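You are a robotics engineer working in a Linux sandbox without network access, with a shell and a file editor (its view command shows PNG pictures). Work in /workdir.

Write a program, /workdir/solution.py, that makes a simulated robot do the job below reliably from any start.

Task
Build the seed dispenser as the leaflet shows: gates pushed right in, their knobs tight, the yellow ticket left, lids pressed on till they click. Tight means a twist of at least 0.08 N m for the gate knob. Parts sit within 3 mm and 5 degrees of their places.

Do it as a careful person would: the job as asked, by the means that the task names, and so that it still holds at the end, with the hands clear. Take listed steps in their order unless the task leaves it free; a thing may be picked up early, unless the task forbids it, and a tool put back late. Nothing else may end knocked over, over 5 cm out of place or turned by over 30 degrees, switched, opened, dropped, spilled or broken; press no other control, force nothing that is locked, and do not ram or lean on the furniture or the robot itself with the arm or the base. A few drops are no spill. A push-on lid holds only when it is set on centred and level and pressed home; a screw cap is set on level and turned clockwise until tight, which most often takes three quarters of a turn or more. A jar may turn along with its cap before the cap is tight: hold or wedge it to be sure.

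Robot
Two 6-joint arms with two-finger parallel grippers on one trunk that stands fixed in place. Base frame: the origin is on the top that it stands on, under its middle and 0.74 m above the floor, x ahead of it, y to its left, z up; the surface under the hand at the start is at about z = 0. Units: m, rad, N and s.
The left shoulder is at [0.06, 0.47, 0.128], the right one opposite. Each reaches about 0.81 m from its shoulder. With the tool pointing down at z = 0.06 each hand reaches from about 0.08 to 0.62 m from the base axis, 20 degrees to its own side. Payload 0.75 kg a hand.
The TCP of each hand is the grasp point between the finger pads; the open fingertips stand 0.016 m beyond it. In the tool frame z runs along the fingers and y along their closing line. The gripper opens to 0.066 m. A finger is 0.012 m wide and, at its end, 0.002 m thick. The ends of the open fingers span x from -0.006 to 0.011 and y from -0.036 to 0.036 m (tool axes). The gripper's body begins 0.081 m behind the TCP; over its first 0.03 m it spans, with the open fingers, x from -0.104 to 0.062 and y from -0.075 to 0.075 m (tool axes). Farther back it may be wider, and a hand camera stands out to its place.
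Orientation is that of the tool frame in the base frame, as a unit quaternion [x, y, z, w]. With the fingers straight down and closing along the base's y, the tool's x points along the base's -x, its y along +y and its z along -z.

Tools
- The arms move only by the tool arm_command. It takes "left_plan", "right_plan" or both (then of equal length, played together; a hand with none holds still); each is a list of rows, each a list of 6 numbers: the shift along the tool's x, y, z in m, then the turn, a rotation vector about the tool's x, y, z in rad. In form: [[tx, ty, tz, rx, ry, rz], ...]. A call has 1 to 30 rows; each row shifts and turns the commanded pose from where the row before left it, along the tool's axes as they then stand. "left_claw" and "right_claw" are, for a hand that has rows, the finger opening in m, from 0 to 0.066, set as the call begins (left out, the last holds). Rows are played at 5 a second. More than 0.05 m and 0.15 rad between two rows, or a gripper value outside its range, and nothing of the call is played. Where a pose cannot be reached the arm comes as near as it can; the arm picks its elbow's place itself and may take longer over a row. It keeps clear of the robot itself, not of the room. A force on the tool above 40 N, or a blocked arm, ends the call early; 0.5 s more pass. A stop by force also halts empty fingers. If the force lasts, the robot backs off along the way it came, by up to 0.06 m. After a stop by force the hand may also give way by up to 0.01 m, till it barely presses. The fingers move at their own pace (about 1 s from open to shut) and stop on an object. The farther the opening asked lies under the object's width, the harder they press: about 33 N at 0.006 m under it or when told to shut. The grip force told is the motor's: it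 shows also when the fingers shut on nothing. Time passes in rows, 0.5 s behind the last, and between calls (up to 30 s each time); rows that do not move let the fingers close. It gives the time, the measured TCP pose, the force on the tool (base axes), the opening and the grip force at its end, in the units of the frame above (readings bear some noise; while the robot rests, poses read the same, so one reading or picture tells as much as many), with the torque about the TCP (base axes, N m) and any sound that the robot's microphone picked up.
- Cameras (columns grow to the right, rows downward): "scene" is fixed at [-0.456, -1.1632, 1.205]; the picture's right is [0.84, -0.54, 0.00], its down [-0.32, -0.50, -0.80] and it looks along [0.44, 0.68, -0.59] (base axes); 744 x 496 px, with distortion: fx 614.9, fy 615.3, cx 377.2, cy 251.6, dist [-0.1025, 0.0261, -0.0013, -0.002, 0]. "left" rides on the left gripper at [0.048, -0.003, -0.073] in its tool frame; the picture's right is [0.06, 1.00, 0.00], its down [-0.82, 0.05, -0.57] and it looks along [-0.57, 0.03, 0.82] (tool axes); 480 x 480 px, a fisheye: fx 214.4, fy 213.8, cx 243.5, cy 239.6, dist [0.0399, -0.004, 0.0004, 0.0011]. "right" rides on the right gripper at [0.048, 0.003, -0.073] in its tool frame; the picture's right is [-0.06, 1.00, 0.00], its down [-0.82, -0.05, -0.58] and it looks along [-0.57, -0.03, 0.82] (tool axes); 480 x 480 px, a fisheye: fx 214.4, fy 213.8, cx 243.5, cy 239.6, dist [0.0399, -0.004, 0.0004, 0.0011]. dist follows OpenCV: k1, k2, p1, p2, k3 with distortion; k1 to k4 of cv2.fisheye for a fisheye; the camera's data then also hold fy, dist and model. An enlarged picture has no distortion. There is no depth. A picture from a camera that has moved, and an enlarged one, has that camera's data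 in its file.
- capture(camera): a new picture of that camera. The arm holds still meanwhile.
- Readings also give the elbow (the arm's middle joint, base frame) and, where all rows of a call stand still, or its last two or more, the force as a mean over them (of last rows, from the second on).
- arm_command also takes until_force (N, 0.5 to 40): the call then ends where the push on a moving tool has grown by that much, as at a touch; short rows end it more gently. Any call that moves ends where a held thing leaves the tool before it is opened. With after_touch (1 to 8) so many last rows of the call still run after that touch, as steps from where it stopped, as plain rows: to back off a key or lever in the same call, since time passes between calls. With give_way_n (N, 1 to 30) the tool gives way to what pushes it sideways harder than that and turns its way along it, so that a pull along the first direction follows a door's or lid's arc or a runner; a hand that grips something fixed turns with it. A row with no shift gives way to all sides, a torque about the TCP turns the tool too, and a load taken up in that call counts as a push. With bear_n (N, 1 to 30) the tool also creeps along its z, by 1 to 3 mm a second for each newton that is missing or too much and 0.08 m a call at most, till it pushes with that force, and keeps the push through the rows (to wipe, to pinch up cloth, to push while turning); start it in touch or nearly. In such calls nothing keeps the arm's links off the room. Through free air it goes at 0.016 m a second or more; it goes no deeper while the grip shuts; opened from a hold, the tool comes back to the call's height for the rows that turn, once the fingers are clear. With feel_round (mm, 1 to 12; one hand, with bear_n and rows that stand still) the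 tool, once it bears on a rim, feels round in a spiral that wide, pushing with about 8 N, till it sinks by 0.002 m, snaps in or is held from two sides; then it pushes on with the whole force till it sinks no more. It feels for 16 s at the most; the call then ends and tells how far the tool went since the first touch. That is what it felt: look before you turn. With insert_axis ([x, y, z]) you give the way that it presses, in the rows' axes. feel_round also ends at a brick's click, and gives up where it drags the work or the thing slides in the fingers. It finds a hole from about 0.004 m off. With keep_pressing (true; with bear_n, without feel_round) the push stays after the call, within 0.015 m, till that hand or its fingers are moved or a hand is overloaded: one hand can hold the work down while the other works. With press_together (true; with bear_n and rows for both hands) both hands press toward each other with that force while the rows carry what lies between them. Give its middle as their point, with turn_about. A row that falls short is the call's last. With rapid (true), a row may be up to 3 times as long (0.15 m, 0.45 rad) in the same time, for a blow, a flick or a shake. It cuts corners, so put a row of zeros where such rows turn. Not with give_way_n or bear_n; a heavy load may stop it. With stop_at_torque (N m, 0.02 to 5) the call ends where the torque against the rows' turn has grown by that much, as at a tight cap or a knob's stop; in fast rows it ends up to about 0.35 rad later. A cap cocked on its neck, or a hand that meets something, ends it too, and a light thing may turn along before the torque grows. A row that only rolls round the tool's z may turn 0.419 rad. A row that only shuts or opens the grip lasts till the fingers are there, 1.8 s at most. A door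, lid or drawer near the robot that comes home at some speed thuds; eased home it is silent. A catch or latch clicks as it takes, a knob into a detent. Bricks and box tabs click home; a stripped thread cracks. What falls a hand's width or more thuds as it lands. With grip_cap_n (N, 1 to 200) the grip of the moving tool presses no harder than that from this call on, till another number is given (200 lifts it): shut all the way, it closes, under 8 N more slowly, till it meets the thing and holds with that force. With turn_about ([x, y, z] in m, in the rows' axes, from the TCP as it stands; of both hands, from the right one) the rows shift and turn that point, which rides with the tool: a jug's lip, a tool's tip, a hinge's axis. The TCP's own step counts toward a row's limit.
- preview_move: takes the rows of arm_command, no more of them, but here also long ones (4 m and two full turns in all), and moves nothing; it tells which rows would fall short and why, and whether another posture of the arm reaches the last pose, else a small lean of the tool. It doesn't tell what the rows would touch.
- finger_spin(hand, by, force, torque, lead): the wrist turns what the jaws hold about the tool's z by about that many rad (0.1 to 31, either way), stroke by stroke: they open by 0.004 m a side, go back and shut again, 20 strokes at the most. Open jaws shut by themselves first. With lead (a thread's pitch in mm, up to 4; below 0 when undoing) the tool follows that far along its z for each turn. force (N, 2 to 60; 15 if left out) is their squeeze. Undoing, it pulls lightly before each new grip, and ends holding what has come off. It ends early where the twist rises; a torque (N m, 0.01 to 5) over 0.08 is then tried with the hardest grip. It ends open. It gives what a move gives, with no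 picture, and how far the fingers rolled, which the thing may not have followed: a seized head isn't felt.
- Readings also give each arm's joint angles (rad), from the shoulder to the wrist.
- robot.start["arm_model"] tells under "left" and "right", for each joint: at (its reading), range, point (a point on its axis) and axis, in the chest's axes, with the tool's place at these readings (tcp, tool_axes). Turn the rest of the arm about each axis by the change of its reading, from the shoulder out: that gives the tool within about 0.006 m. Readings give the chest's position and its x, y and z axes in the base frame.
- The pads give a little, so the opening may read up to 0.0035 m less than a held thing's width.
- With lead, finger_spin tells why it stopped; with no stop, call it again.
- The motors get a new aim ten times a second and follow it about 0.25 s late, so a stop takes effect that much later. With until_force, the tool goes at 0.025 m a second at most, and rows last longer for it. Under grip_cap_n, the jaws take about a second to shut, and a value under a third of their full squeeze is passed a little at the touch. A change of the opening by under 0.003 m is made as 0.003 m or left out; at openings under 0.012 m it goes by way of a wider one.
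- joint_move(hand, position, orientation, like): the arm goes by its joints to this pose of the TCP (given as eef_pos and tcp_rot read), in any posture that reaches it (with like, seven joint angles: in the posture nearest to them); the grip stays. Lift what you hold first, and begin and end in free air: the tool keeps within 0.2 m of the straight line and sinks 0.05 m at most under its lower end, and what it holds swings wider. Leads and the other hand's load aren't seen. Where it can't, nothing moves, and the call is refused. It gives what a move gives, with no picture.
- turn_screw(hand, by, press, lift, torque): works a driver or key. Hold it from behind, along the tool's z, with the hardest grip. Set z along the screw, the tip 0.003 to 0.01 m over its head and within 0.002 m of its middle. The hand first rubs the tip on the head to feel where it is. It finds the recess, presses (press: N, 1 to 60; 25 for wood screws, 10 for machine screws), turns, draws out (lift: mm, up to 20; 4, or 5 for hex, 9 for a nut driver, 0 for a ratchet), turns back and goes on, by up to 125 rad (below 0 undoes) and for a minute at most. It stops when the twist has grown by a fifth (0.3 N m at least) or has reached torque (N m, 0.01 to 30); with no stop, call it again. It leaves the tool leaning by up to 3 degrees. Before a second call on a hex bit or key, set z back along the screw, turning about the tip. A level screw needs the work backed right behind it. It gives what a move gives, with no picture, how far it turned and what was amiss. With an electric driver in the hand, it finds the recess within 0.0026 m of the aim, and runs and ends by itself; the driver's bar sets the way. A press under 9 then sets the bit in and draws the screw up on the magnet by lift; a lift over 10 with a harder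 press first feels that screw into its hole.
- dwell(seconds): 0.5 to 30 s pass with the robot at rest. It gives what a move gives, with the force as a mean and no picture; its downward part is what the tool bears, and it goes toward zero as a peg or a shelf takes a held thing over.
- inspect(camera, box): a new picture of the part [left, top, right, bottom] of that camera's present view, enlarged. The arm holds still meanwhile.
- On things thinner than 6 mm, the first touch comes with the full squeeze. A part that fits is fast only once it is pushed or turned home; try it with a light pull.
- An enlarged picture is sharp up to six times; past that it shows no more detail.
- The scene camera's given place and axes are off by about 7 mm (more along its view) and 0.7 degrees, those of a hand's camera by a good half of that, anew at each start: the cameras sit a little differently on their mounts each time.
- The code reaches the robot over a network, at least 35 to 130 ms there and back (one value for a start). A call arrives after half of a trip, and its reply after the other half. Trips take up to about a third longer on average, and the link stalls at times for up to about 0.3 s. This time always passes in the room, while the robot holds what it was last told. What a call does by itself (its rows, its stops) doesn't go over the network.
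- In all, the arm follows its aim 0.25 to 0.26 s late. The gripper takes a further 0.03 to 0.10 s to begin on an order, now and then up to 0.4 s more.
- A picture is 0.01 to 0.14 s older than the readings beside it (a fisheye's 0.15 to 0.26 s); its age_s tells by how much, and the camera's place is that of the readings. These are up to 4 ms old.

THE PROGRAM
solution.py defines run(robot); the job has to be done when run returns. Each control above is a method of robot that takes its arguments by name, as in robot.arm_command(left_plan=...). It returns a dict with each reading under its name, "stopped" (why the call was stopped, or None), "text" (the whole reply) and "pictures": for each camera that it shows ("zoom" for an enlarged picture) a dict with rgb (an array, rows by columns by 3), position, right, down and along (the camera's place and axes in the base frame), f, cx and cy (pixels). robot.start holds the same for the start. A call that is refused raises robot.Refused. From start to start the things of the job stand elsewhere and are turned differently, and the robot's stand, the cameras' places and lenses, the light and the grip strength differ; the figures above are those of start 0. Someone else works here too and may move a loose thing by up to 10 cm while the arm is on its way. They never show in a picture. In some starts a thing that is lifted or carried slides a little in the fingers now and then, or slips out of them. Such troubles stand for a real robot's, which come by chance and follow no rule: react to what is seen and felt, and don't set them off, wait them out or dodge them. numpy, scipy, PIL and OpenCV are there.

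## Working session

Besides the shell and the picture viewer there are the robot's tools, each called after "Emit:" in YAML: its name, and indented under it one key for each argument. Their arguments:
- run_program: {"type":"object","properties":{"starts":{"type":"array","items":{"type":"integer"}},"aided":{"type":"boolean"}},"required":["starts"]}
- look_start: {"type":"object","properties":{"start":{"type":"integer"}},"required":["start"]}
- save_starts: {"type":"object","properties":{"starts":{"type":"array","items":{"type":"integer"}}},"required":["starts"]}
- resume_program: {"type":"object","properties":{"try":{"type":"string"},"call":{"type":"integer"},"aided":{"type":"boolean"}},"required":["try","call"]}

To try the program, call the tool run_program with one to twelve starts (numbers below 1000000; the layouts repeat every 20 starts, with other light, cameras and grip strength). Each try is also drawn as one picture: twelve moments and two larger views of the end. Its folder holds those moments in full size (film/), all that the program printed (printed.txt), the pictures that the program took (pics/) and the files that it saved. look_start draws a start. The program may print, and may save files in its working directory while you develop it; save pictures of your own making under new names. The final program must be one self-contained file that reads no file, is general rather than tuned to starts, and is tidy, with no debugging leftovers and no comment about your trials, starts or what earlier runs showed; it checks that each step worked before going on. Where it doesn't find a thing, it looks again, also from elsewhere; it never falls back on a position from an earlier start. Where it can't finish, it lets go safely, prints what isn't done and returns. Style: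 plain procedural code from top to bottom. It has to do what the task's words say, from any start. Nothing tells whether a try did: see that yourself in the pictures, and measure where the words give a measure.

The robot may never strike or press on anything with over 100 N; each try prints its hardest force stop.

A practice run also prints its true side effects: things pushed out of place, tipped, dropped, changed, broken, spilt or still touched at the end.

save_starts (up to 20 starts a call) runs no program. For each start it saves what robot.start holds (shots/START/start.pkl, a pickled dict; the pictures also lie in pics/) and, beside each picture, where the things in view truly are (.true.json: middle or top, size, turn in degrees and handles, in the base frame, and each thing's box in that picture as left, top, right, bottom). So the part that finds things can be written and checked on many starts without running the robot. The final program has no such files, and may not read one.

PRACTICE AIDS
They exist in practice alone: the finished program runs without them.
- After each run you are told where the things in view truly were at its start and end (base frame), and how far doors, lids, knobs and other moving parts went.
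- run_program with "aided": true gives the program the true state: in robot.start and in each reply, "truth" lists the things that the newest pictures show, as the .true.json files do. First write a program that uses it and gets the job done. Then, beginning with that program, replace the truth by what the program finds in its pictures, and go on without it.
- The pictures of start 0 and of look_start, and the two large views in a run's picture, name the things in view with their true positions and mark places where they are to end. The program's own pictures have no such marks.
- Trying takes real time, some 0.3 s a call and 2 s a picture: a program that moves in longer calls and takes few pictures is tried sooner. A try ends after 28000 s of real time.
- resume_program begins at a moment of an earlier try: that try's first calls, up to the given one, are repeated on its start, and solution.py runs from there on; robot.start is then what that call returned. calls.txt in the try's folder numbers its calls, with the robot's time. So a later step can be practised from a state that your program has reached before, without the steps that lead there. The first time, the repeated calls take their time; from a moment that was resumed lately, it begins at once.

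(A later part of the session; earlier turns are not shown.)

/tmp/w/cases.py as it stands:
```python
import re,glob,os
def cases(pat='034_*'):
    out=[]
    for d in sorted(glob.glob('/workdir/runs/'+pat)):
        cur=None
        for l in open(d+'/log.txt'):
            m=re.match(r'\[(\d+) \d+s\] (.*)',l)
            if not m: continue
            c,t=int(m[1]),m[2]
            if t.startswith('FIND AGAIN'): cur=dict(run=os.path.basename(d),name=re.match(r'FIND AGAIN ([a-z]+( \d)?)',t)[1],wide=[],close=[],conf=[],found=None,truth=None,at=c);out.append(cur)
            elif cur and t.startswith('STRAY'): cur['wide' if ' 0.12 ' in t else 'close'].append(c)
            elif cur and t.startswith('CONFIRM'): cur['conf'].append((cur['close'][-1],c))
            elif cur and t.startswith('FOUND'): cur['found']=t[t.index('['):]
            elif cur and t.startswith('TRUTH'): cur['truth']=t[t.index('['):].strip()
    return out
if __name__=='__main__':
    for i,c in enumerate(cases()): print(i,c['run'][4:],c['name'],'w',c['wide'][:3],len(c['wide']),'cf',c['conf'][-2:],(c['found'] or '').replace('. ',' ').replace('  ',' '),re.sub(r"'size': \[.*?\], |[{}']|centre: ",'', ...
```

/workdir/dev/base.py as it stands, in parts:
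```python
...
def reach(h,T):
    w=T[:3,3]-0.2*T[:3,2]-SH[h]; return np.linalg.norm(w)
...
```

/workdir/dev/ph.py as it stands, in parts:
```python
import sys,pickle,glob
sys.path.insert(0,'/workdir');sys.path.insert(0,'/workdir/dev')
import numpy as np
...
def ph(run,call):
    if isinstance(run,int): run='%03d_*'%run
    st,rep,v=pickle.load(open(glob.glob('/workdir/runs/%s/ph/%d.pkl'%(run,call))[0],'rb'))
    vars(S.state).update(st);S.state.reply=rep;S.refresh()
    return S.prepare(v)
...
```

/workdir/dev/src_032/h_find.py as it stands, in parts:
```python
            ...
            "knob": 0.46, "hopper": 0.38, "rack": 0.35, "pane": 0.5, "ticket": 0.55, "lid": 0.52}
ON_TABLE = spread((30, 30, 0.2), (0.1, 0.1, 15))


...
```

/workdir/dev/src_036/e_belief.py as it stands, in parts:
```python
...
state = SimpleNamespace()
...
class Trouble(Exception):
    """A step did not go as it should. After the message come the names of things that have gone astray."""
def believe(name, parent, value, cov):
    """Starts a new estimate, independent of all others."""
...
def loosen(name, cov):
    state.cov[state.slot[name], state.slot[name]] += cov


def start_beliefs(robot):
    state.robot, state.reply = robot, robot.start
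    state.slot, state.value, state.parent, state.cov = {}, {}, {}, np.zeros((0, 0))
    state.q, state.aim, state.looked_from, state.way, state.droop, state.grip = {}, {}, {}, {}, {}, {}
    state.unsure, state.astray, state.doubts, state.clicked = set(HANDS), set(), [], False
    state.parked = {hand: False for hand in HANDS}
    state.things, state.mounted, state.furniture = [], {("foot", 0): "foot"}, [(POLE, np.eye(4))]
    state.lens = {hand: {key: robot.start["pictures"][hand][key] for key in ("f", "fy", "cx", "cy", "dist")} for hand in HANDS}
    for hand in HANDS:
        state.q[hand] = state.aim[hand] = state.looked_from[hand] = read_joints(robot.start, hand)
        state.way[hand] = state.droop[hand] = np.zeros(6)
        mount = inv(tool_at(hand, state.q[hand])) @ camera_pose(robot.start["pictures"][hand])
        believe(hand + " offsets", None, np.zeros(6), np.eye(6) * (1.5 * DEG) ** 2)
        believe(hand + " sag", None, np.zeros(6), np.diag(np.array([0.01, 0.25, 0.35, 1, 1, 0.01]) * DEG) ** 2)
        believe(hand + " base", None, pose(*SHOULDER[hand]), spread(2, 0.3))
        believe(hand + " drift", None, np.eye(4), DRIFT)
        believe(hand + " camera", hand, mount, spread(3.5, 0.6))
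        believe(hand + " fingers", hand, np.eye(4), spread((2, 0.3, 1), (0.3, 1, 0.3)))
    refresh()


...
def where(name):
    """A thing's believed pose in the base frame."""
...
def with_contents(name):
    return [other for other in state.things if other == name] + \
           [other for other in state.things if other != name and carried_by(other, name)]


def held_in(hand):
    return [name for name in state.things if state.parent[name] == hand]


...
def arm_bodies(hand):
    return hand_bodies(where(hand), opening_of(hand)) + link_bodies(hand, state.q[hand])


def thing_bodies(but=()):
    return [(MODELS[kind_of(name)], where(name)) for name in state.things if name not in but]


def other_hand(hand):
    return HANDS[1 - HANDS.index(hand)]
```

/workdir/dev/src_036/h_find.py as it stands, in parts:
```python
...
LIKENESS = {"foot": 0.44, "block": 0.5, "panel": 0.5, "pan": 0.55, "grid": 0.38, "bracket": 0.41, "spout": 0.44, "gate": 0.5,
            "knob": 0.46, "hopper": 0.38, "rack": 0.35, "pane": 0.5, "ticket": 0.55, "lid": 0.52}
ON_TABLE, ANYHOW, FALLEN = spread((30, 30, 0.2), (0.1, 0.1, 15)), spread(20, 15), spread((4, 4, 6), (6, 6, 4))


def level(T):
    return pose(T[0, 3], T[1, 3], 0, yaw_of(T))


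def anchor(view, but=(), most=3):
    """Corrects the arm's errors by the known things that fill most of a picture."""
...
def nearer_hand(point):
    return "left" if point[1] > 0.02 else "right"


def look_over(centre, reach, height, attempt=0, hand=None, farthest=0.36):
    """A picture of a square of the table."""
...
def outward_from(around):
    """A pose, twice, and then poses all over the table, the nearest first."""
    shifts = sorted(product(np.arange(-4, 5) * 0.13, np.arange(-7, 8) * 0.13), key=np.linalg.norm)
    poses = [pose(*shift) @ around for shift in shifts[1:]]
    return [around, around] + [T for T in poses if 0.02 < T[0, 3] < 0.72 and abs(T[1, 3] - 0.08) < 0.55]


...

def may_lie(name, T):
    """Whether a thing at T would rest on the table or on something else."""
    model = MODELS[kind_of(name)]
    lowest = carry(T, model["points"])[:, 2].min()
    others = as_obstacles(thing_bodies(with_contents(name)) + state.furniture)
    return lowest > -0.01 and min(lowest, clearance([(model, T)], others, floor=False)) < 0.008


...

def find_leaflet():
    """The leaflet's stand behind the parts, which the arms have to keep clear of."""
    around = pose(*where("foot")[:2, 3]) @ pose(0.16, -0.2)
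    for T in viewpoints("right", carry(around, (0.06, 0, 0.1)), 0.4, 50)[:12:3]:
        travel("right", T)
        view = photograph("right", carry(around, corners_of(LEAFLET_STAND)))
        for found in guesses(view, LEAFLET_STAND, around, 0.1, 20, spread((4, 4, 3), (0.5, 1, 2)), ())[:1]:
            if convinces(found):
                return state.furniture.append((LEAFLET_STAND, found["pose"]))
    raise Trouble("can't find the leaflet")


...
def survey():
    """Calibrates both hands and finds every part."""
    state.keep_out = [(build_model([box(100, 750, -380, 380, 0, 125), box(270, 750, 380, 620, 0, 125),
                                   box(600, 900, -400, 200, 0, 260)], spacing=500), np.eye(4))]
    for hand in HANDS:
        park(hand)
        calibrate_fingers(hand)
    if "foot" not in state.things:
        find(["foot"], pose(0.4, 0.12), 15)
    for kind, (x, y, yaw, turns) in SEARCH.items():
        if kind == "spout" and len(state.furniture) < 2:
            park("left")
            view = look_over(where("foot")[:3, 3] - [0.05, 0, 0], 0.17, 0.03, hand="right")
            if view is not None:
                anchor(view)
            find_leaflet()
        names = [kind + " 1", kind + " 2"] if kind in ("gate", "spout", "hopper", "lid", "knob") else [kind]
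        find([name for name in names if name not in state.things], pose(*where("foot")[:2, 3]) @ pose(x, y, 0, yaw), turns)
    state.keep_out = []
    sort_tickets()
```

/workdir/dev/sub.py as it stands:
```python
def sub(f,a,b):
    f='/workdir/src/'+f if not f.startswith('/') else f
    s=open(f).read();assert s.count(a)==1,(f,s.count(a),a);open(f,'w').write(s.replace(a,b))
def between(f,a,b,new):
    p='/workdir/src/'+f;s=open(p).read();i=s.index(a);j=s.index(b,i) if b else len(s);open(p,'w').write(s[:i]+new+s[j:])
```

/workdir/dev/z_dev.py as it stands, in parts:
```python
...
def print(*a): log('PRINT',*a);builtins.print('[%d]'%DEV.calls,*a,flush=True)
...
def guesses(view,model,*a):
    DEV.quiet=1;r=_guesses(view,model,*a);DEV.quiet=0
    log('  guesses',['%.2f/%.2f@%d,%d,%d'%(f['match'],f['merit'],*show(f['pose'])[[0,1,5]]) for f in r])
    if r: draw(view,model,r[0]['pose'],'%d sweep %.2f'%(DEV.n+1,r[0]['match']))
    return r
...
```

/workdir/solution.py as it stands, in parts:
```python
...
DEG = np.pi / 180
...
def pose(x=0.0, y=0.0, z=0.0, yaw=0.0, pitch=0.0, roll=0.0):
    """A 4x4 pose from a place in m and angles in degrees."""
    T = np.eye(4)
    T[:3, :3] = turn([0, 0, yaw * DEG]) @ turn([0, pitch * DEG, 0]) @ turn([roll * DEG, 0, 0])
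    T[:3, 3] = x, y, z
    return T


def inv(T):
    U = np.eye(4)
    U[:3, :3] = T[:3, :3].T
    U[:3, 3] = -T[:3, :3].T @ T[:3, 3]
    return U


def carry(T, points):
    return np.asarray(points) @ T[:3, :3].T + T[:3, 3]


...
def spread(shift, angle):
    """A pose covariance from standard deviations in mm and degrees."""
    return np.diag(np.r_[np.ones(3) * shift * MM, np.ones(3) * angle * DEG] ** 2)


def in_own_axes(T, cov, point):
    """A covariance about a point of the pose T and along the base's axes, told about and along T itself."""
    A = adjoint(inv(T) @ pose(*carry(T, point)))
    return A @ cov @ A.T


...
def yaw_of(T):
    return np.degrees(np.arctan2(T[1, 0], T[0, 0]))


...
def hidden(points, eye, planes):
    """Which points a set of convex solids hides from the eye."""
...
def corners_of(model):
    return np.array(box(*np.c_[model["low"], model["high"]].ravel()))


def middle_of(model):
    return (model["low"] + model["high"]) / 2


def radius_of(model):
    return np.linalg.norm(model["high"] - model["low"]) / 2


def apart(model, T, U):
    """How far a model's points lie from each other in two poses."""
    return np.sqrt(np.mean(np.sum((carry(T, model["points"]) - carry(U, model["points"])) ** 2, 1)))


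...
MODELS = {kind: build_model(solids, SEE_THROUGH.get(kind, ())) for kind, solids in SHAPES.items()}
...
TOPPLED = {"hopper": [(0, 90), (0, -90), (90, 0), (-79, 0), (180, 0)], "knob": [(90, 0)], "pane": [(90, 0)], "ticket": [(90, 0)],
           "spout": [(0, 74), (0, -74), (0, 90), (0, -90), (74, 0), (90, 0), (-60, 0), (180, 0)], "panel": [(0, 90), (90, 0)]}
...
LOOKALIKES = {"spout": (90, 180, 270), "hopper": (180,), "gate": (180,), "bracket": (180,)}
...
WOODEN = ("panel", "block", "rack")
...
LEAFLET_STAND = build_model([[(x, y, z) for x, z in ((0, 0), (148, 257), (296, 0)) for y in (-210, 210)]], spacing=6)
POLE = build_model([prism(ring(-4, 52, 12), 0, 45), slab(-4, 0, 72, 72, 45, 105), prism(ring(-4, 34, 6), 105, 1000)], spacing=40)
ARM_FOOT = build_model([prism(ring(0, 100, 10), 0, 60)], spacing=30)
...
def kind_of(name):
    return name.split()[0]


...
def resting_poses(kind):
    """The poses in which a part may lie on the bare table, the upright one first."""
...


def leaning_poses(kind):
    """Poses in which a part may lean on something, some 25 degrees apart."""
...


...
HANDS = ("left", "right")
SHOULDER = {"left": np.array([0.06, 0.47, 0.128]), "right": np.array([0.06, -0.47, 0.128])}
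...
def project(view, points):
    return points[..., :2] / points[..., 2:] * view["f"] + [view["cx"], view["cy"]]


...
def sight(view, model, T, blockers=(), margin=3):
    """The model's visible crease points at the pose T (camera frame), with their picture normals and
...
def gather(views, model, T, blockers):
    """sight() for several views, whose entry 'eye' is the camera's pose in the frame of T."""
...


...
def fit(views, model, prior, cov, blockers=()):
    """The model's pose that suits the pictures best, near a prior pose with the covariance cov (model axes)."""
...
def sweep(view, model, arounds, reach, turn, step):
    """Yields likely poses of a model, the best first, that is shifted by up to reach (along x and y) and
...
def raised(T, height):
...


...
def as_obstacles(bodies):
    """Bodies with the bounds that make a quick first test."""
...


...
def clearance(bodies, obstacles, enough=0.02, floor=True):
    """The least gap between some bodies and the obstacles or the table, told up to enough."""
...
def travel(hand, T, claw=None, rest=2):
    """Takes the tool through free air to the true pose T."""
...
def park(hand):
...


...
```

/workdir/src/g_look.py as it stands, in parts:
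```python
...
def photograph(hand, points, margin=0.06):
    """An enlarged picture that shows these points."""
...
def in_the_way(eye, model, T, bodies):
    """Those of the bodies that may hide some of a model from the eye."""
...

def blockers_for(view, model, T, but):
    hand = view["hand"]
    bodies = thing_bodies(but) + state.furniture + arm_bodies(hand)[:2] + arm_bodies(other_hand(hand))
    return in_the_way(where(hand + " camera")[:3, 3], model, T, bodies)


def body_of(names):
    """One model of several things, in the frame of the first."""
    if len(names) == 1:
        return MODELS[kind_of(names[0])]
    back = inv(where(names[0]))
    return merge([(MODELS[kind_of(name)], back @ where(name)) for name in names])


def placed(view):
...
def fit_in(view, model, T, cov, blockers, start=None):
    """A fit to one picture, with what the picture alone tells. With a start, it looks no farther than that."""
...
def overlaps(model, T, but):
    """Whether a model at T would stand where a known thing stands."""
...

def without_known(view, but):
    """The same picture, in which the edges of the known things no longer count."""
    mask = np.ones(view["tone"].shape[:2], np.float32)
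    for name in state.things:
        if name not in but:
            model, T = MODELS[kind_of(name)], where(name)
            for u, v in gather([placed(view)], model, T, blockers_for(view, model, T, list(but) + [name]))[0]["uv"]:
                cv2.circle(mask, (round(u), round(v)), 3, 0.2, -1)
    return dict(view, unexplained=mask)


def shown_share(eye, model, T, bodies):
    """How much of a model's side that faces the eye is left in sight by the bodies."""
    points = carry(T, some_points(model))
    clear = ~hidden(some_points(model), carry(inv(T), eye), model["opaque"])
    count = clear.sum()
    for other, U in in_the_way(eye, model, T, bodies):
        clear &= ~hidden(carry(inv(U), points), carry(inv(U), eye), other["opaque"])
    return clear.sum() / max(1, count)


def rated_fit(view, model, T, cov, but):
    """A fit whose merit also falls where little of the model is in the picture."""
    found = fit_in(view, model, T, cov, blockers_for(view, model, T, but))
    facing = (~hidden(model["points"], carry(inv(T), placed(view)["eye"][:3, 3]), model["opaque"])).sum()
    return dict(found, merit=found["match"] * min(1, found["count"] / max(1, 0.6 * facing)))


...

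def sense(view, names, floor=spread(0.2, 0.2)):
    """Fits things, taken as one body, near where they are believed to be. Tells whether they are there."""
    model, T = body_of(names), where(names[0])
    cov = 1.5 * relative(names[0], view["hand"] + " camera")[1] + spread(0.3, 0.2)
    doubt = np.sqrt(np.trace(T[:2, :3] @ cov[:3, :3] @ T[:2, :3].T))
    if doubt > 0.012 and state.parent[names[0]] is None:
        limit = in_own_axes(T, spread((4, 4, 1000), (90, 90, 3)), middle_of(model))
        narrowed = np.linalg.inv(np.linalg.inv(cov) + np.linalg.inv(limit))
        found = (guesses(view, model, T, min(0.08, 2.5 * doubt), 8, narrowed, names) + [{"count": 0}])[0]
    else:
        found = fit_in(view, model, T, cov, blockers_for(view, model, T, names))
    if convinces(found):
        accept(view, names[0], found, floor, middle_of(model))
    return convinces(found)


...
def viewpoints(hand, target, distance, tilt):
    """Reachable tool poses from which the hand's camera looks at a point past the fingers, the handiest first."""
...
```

View /tmp/a.png

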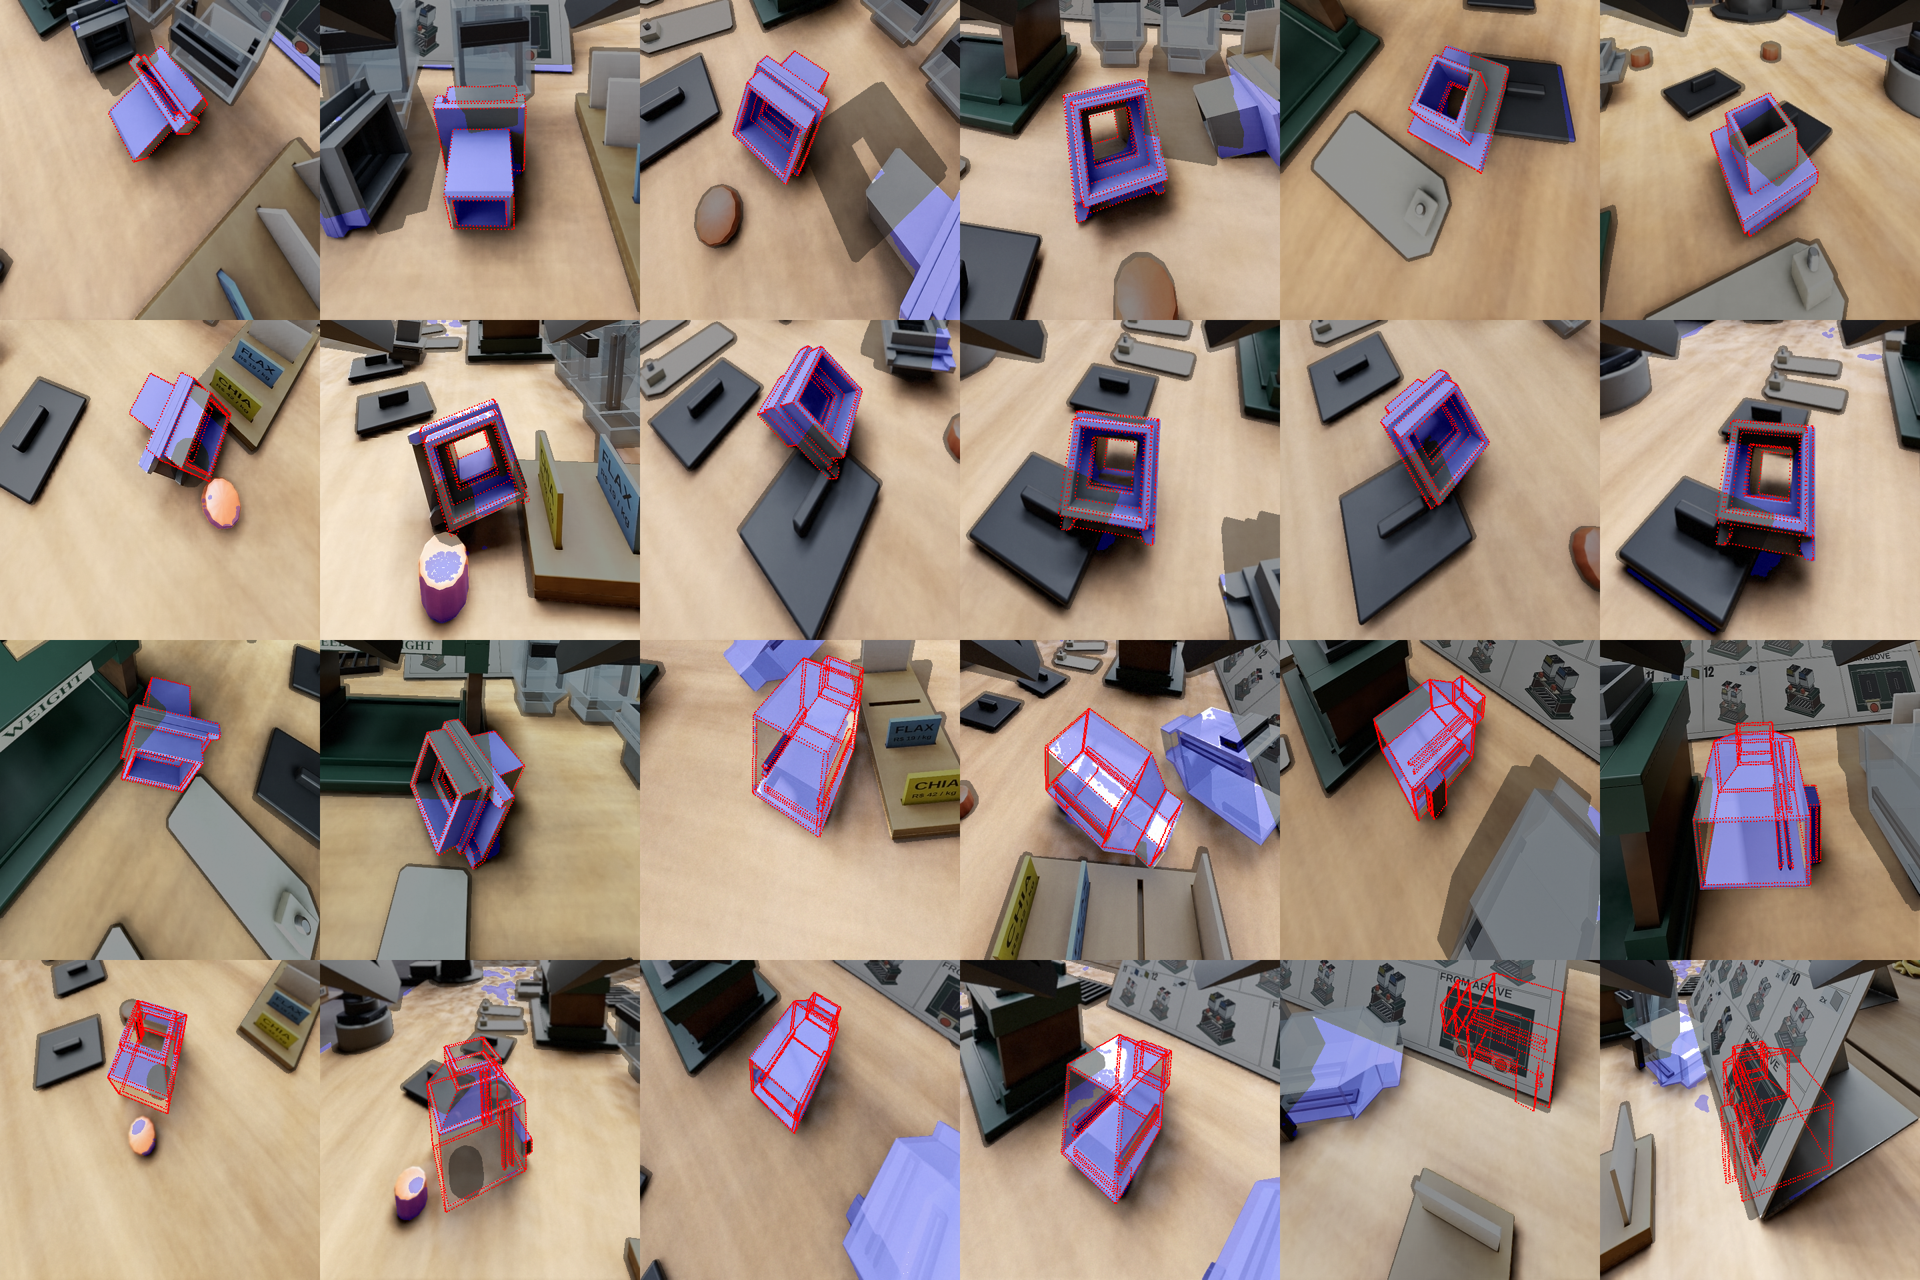

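```bash
cd /workdir; python - <<'E'
import sys;sys.path.insert(0,'dev')
from sub import *
between('g_look.py','def without_known(view, but):','def shown_share','')
between('g_look.py','def rated_fit(','def sense(view','''def step_for(model):
    return min(0.004, max(0.002, radius_of(model) / 14))


def guesses(view, model, around, reach, turns, cov, but):
    """Fits of a model that is shifted along the table and turned on it from a pose, the best first."""
    likely = sweep(placed(view), model, [around], reach, turns, step_for(model))
    fits = [fit_in(view, model, T, cov, blockers_for(view, model, T, but))
            for T in islice((T for T in likely if not overlaps(model, T, but)), 6)]
    return sorted(fits, key=lambda found: -merit_of(found, placed(view), model))


''')
sub('g_look.py','''def step_for(model):''','''def merit_of(found, view, model):
    """A fit's match, which counts for less where little of the model is in the picture."""
    facing = (~hidden(model["points"], carry(inv(found["pose"]), view["eye"][:3, 3]), model["opaque"])).sum()
    return found["match"] * min(1, found["count"] / max(1, 0.6 * facing))


def step_for(model):''')
between('g_look.py','def blockers_for(','def body_of','''def bodies_before(view, but):
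    return thing_bodies(but) + state.furniture + arm_bodies(view["hand"])[:2] + arm_bodies(other_hand(view["hand"]))


def blockers_for(view, model, T, but):
    return in_the_way(where(view["hand"] + " camera")[:3, 3], model, T, bodies_before(view, but))


''')
between('h_find.py','def may_lie(name, T):','def find_leaflet','')
sub('h_find.py','''ON_TABLE, ANYHOW, FALLEN = spread((30, 30, 0.2), (0.1, 0.1, 15)), spread(20, 15), spread((4, 4, 6), (6, 6, 4))
''','''ON_TABLE = spread((30, 30, 0.2), (0.1, 0.1, 15))
''')
sub('h_find.py','''        if kind == "spout" and len(state.furniture) < 2:''','''        if kind == "spout" and state.furniture[-1][0] is not LEAFLET_STAND:''')
sub('e_belief.py','''    state.things, state.mounted, state.furniture = [], {("foot", 0): "foot"}, [(POLE, np.eye(4))]
''','''    state.things, state.mounted = [], {("foot", 0): "foot"}
    state.furniture = [(POLE, np.eye(4))] + [(ARM_FOOT, pose(*SHOULDER[hand][:2])) for hand in HANDS]
''')
open('src/h_stray.py','w').write('''# ---------------------------------------------------------------- finding what has fallen or been moved

ANYHOW, FALLEN = spread(20, 15), spread((4, 4, 6), (6, 6, 4))
KNOCKED = spread((3, 3, 0.01), (0.01, 0.01, 4))


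def silhouette(view, bodies):
    """The pixels that some bodies cover."""
    mask = np.zeros(view["tone"].shape[:2], np.uint8)
    for model, T in bodies:
        for corners in model["solids"]:
            X = carry(inv(view["eye"]) @ T, corners)
            if (X[:, 2] > 0.01).mean() > 0.4:
                X[:, 2] = X[:, 2].clip(0.01)
                cv2.fillConvexPoly(mask, cv2.convexHull(project(view, X).clip(-3000, 3000).astype(np.int32)), 1)
    return mask > 0


def grown(mask, pixels):
    return cv2.dilate(mask.astype(np.uint8), cv2.getStructuringElement(cv2.MORPH_ELLIPSE, (2 * pixels + 1,) * 2)) > 0


def table_in(view):
    """The pixels that show the part of the table that is worked on, if nothing is in the way."""
    v, u = np.indices(view["tone"].shape[:2])
    rays = np.dstack([u - view["cx"], v - view["cy"], np.full(u.shape, view["f"])]) @ view["eye"][:3, :3].T
    places = view["eye"][:2, 3] + rays[..., :2] * view["eye"][2, 3] / (-rays[..., 2:]).clip(1e-3)
    return (np.abs(places - [0.36, 0.05]) < [0.42, 0.6]).all(2)


def search_view(view, name):
    """Readies a picture for the search for a thing. It tells where bare table should show and where that has a strange
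    colour instead. Edges count for less on bare table, and where known things account for them."""
    group = with_contents(name)
    anchor(view, group, 6)
    view = dict(placed(view), bodies=bodies_before(view, group), wooden=kind_of(name) in WOODEN)
    known, glaring = grown(silhouette(view, view["bodies"]), 4), view["rgb"][..., 0] > 251
    bare = table_in(view) & ~known & ~glaring
    warmth = cv2.GaussianBlur(np.log(view["rgb"].astype(np.float32) + 10) @ np.float32([1, 0, -1]), (0, 0), 1.2)
    wood = np.percentile(warmth[bare], 65) if bare.any() else 0.0
    strange = grown(~grown(~bare | (warmth > 0.45 * wood) & (warmth < wood + 0.6), 2), 2)
    weight = np.where(view["wooden"] | glaring | grown(strange, 8), 1, np.where(known, 0.7, 0.3)).astype(np.float32)
    weight[silhouette(view, state.furniture)] *= 0.5
    for model, T in thing_bodies(group):
        for u, v in gather([view], model, T, in_the_way(view["eye"][:3, 3], model, T, view["bodies"]))[0]["uv"]:
            cv2.circle(weight, (round(u), round(v)), 3, 0.2, -1)
    blobs = cv2.connectedComponents(grown(strange, 3).astype(np.uint8))[1] * strange
    return dict(view, bare=bare, blobs=blobs, unexplained=weight, around=as_obstacles(thing_bodies(group) + state.furniture))


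def covers_blobs(view, model, T):
    """How well a model's outline agrees with the blobs of strange colour that it touches, from 0 to 1."""
    outline = silhouette(view, [(model, T)])
    hit = outline & (view["blobs"] > 0)
    missed = np.isin(view["blobs"], np.unique(view["blobs"][hit])) & grown(outline, 25) & ~outline
    return (hit.sum() + 0.06 * outline.sum()) / ((outline & view["bare"]).sum() + missed.sum() + 0.1 * outline.sum() + 1)


def stray_fit(view, model, T, cov):
    """A fit whose merit also tells whether it suits the colours, and whether it neither floats nor sinks into anything."""
    found = fit([view], model, T, cov, in_the_way(view["eye"][:3, 3], model, T, view["bodies"]))
    colour = 0 if view["wooden"] else covers_blobs(view, model, found["pose"]) - 0.8
    gap = abs(clearance([(model, found["pose"])], view["around"]))
    return dict(found, merit=merit_of(found, view, model) + 0.3 * colour - 12 * np.clip(gap - 0.003, 0, 0.02))


def stray_fits(view, name, around, reach, leaning):
    """Fits of a thing near a pose in each way that it may lie, also on other things. The best come first."""
    kind, model, kept = kind_of(name), body_of(with_contents(name)), []
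    lies = [raised(T, height) for T in resting_poses(kind) for height in (0, 0.02)] + (leaning_poses(kind) if leaning else [])
    likely = sweep(view, model, [around @ T for T in lies], reach, 180 if kind in TOPPLED else 90, step_for(model))
    fits = [stray_fit(view, model, T, in_own_axes(T, FALLEN, middle_of(model))) for T in islice(likely, 24)]
    for found in sorted(fits, key=lambda found: -found["merit"]):
        if all(apart(model, found["pose"], other["pose"]) > 0.003 for other in kept):
            kept.append(found)
    return kept[:6]


def look_near(name, around, reach, attempt):
    """A picture of the table near a pose, by a hand that is free if there is one within reach."""
    size, hand = radius_of(body_of(with_contents(name))), nearer_hand(around[:3, 3])
    hand = other_hand(hand) if held_in(hand) and abs(around[1, 3]) < 0.2 else hand
    park(other_hand(hand))
    view = look_over(around[:3, 3], reach + 0.8 * size, 2 * size, attempt, hand, 0.27)
    return view and search_view(view, name)


def look_from_aside(name, T, first):
    """One more picture of a thing that seems to lie at T, from well away from where the first was taken."""
    hand, model = first["hand"], body_of(with_contents(name))

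    def worth(tool):
        eye = carry(tool, state.value[hand + " camera"][:3, 3])
        shown = shown_share(eye, model, T, thing_bodies(with_contents(name)) + state.furniture)
        return shown + min(0.4, 3 * np.linalg.norm(eye - first["eye"][:3, 3]))

    travel(hand, max(viewpoints(hand, carry(T, middle_of(model)), 0.1 + 2 * radius_of(model), 35) + [where(hand)], key=worth))
    return search_view(photograph(hand, carry(T, corners_of(model)), 0.2), name)


def examine(name, around, attempt):
    """Looks closely from two sides at a place where a thing may lie. Tells whether it is there."""
    def on_both(T, views):
        fits = [stray_fit(view, model, T, spread(2.5, 2)) for view in views]
        return {"pose": fits[-1]["pose"], "merit": np.mean([found["merit"] for found in fits])}

    kind, model = kind_of(name), body_of(with_contents(name))
    first = look_near(name, around, 0.03, attempt)
    fits = stray_fits(first, name, around, 0.04, True) if first else []
    if not fits or fits[0]["merit"] < LIKENESS[kind] - 0.25:
        return False
    views = [first, look_from_aside(name, fits[0]["pose"], first)]
    fits += stray_fits(views[1], name, around, 0.04, True)
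    best = max((on_both(found["pose"], views) for found in fits), key=lambda found: found["merit"])
    best = max([best] + [on_both(best["pose"] @ pose(yaw=yaw), views) for yaw in LOOKALIKES.get(kind, ())], key=lambda found: found["merit"])
    if best["merit"] < LIKENESS[kind] - 0.13:
        return False
    T = best["pose"]
    flat = T[2, 2] > np.cos(4 * DEG) and abs(T[2, 3]) < 0.004
    believe(name, None, level(T) if flat else T, spread((3, 3, 0.2), (0.1, 0.1, 3)) if flat else spread(2, 2))
    sense(views[1], with_contents(name), spread(0.5, 0.5))
    return True


def find_again(name):
    """Searches outward for a thing from where it was last, and makes sure of it from close by."""
    middle, tried = middle_of(body_of(with_contents(name))), []
    start = level(where(name) @ pose(*middle))
    for other in state.things:
        if state.parent[other] is None and other != "foot" and np.linalg.norm((where(other) - start)[:2, 3]) < 0.15:
            loosen(other, in_own_axes(where(other), KNOCKED, (0, 0, 0)))
    for attempt, around in enumerate(outward_from(start)):
        view = look_near(name, around, 0.12, attempt if attempt < 2 else 0)
        for found in stray_fits(view, name, around, 0.12, False) if view else ():
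            at = carry(found["pose"], middle)[:2]
            if found["merit"] > 0.35 * LIKENESS[kind_of(name)] and all(np.linalg.norm(at - other) > 0.03 for other in tried):
                tried.append(at)
                believe(name, None, found["pose"], ANYHOW)
                if examine(name, pose(*at, 0, yaw_of(start)), attempt % 2):
                    return
        if attempt == 0:
            tried.clear()
    believe(name, None, start @ pose(*-middle * [1, 1, 0]), ANYHOW)
    raise Trouble("can't find the " + kind_of(name))


''')
E
dev/build.sh; python -m pyflakes solution.py 2>&1 | head; cat > /tmp/w/n2.py <<'E'
import sys;sys.path.insert(0,'/workdir/dev')
from ph import *
from solution import *
from cases import cases
import time,re
def show(T): return np.r_[T[:3,3]*1e3,Rotation.from_matrix(T[:3,:3]).as_euler('ZYX',degrees=True)[::-1]]
def load(run,c,name):
    v=ph(run,c)
    state.furniture=[(POLE,np.eye(4))]+[(ARM_FOOT,pose(*SHOULDER[h][:2])) for h in HANDS]+[(LEAFLET_STAND,state.furniture[-1][1])]
    return search_view(v,name)
def paint(v,model=None,T=None):
    im=(255*(v['rgb']/255.)**.8).astype(np.uint8);im[~v['bare']]=im[~v['bare']]*.6;f=v['blobs']>0;im[f]=im[f]*.7+np.array([0,0,70])
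    if model is not None:
        for x,y in np.round(sight(v,model,inv(v['eye'])@T)['uv']).astype(int): im[y-1:y+1,x-1:x+1]=(255,0,0)
    return np.ascontiguousarray(im[::-1,::-1])
def sheet(ims,n=4,w=400):
    from PIL import Image
    while len(ims)%n: ims.append(ims[0]*0)
    Image.fromarray(np.vstack([np.hstack(ims[i:i+n]) for i in range(0,len(ims),n)])).resize((w*n,w*len(ims)//n)).save('/tmp/a.png')
if __name__=='__main__':
  C=cases();ims=[]
  for k in map(int,sys.argv[1:]):
    c=C[k];name=c['name'];kind=kind_of(name);model=MODELS[kind]
    v=load(c['run'],c['wide'][0],name);around=level(where(name)@pose(*middle_of(model)));t0=time.time()
    fits=stray_fits(v,name,around,.12,False)
    print(k,name,'%.0fs'%(time.time()-t0),(around[:2,3]*1e3).round(),re.sub(r"'size': \[.*?\], |[{}']|centre: ",'',c['truth'] or '').split('] [')[-1][:22],' '.join('%.2f@%d,%d'%(f['merit'],*carry(f['pose'],middle_of(model))[:2]*1e3) for f in fits[:4]))
    ims.append(paint(v,model,fits[0]['pose']))
  sheet(ims,6,320)
E
cd /tmp/w; python n2.py 0 1 4 13 22 24 31 36 42 43 44 46 49 57 59 60 65 66 69 72 76 85 87 56
```

```text
python3.13: No module named pyflakes
0 bracket 2s [263. 291.] centre: [0.241, 0.314, 0.74@244,312 0.33@229,279 0.32@259,345 0.30@230,282
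1 spout 2 5s [ 333. -199.] centre: [0.26, -0.241, 0.68@259,-240 0.67@258,-242 0.57@268,-246 0.52@261,-238
4 hopper 1 4s [ 536. -160.] centre: [0.489, -0.25, 0.30@527,-105 0.20@535,-100 0.18@522,-114 0.08@545,-103
13 hopper 2 4s [361.  -7.]  -0.13@341,-67 -0.14@433,-126 -0.14@341,-63 -0.15@260,-88
22 hopper 1 4s [ 520. -154.] centre: [0.513, -0.27, 0.08@442,-54 -0.05@433,-38 -0.06@631,-229 -0.09@566,-226
24 hopper 2 4s [434. -86.] centre: [0.432, -0.207 0.32@431,-205 0.28@522,-143 0.22@515,-148 0.19@527,-139
31 hopper 2 5s [ 501. -108.] centre: [0.526, -0.249 0.32@497,-162 0.27@492,-162 0.21@514,-184 0.21@487,-164
36 hopper 2 4s [512. -62.]  0.17@523,-4 0.15@538,-1 0.14@511,-14 0.13@527,-6
42 spout 2 4s [342. -77.] centre: [0.25, 0.019,  0.38@248,24 0.30@250,18 0.29@248,36 0.28@241,20
43 spout 1 4s [ 362. -152.] centre: [0.341, -0.211 0.32@346,-205 0.31@335,-197 0.29@335,-198 0.27@342,-200
44 hopper 1 5s [ 497. -150.] centre: [0.431, -0.166 0.51@429,-165 0.31@422,-162 0.29@429,-167 0.28@436,-149
46 hopper 1 4s [ 431. -162.] centre: [0.511, -0.251 0.41@426,-177 0.35@422,-175 0.35@423,-175 0.31@424,-178
49 hopper 1 4s [ 570. -264.] centre: [0.426, -0.18, 0.06@464,-185 -0.03@466,-253 -0.03@460,-253 -0.05@498,-259
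57 spout 1 4s [ 315. -172.] centre: [0.319, -0.309 0.25@311,-295 0.24@316,-294 0.23@317,-295 0.17@318,-295
59 hopper 1 4s [ 477. -154.] ] -0.14@544,-253 -0.15@536,-249 -0.20@530,-257 -0.20@560,-266
60 hopper 2 4s [445. -89.] centre: [0.518, -0.27, 0.29@345,-124 0.29@345,-124 0.27@339,-133 0.19@341,-130
65 spout 1 4s [ 326. -202.] centre: [0.21, -0.326, -0.06@260,-289 -0.07@253,-280 -0.10@257,-93 -0.11@440,-296
66 hopper 1 4s [ 520. -196.]  -0.04@591,-222 -0.07@581,-232 -0.09@609,-249 -0.10@635,-257
69 hopper 2 5s [518.  -2.] centre: [0.449, -0.071 0.26@456,-71 0.17@434,-75 0.11@460,-55 0.08@448,-41
72 hopper 1 4s [631.  94.]  -0.11@614,34 -0.13@657,116 -0.15@648,92 -0.16@649,82
76 spout 2 4s [313. -42.] centre: [0.264, -0.088 0.40@261,-82 0.36@253,-57 0.35@262,-88 0.35@264,-85
85 spout 2 4s [341.   8.] centre: [0.321, 0.076, 0.34@325,80 0.31@323,80 0.27@324,94 0.22@327,84
87 spout 1 4s [333. -44.] centre: [0.321, -0.199 0.04@333,-163 0.01@321,-156 -0.00@327,-161 -0.00@317,-159
56 bracket 2s [221. 304.] centre: [0.195, 0.269, 0.51@201,262 0.50@199,265 0.49@201,266 0.49@199,265
```

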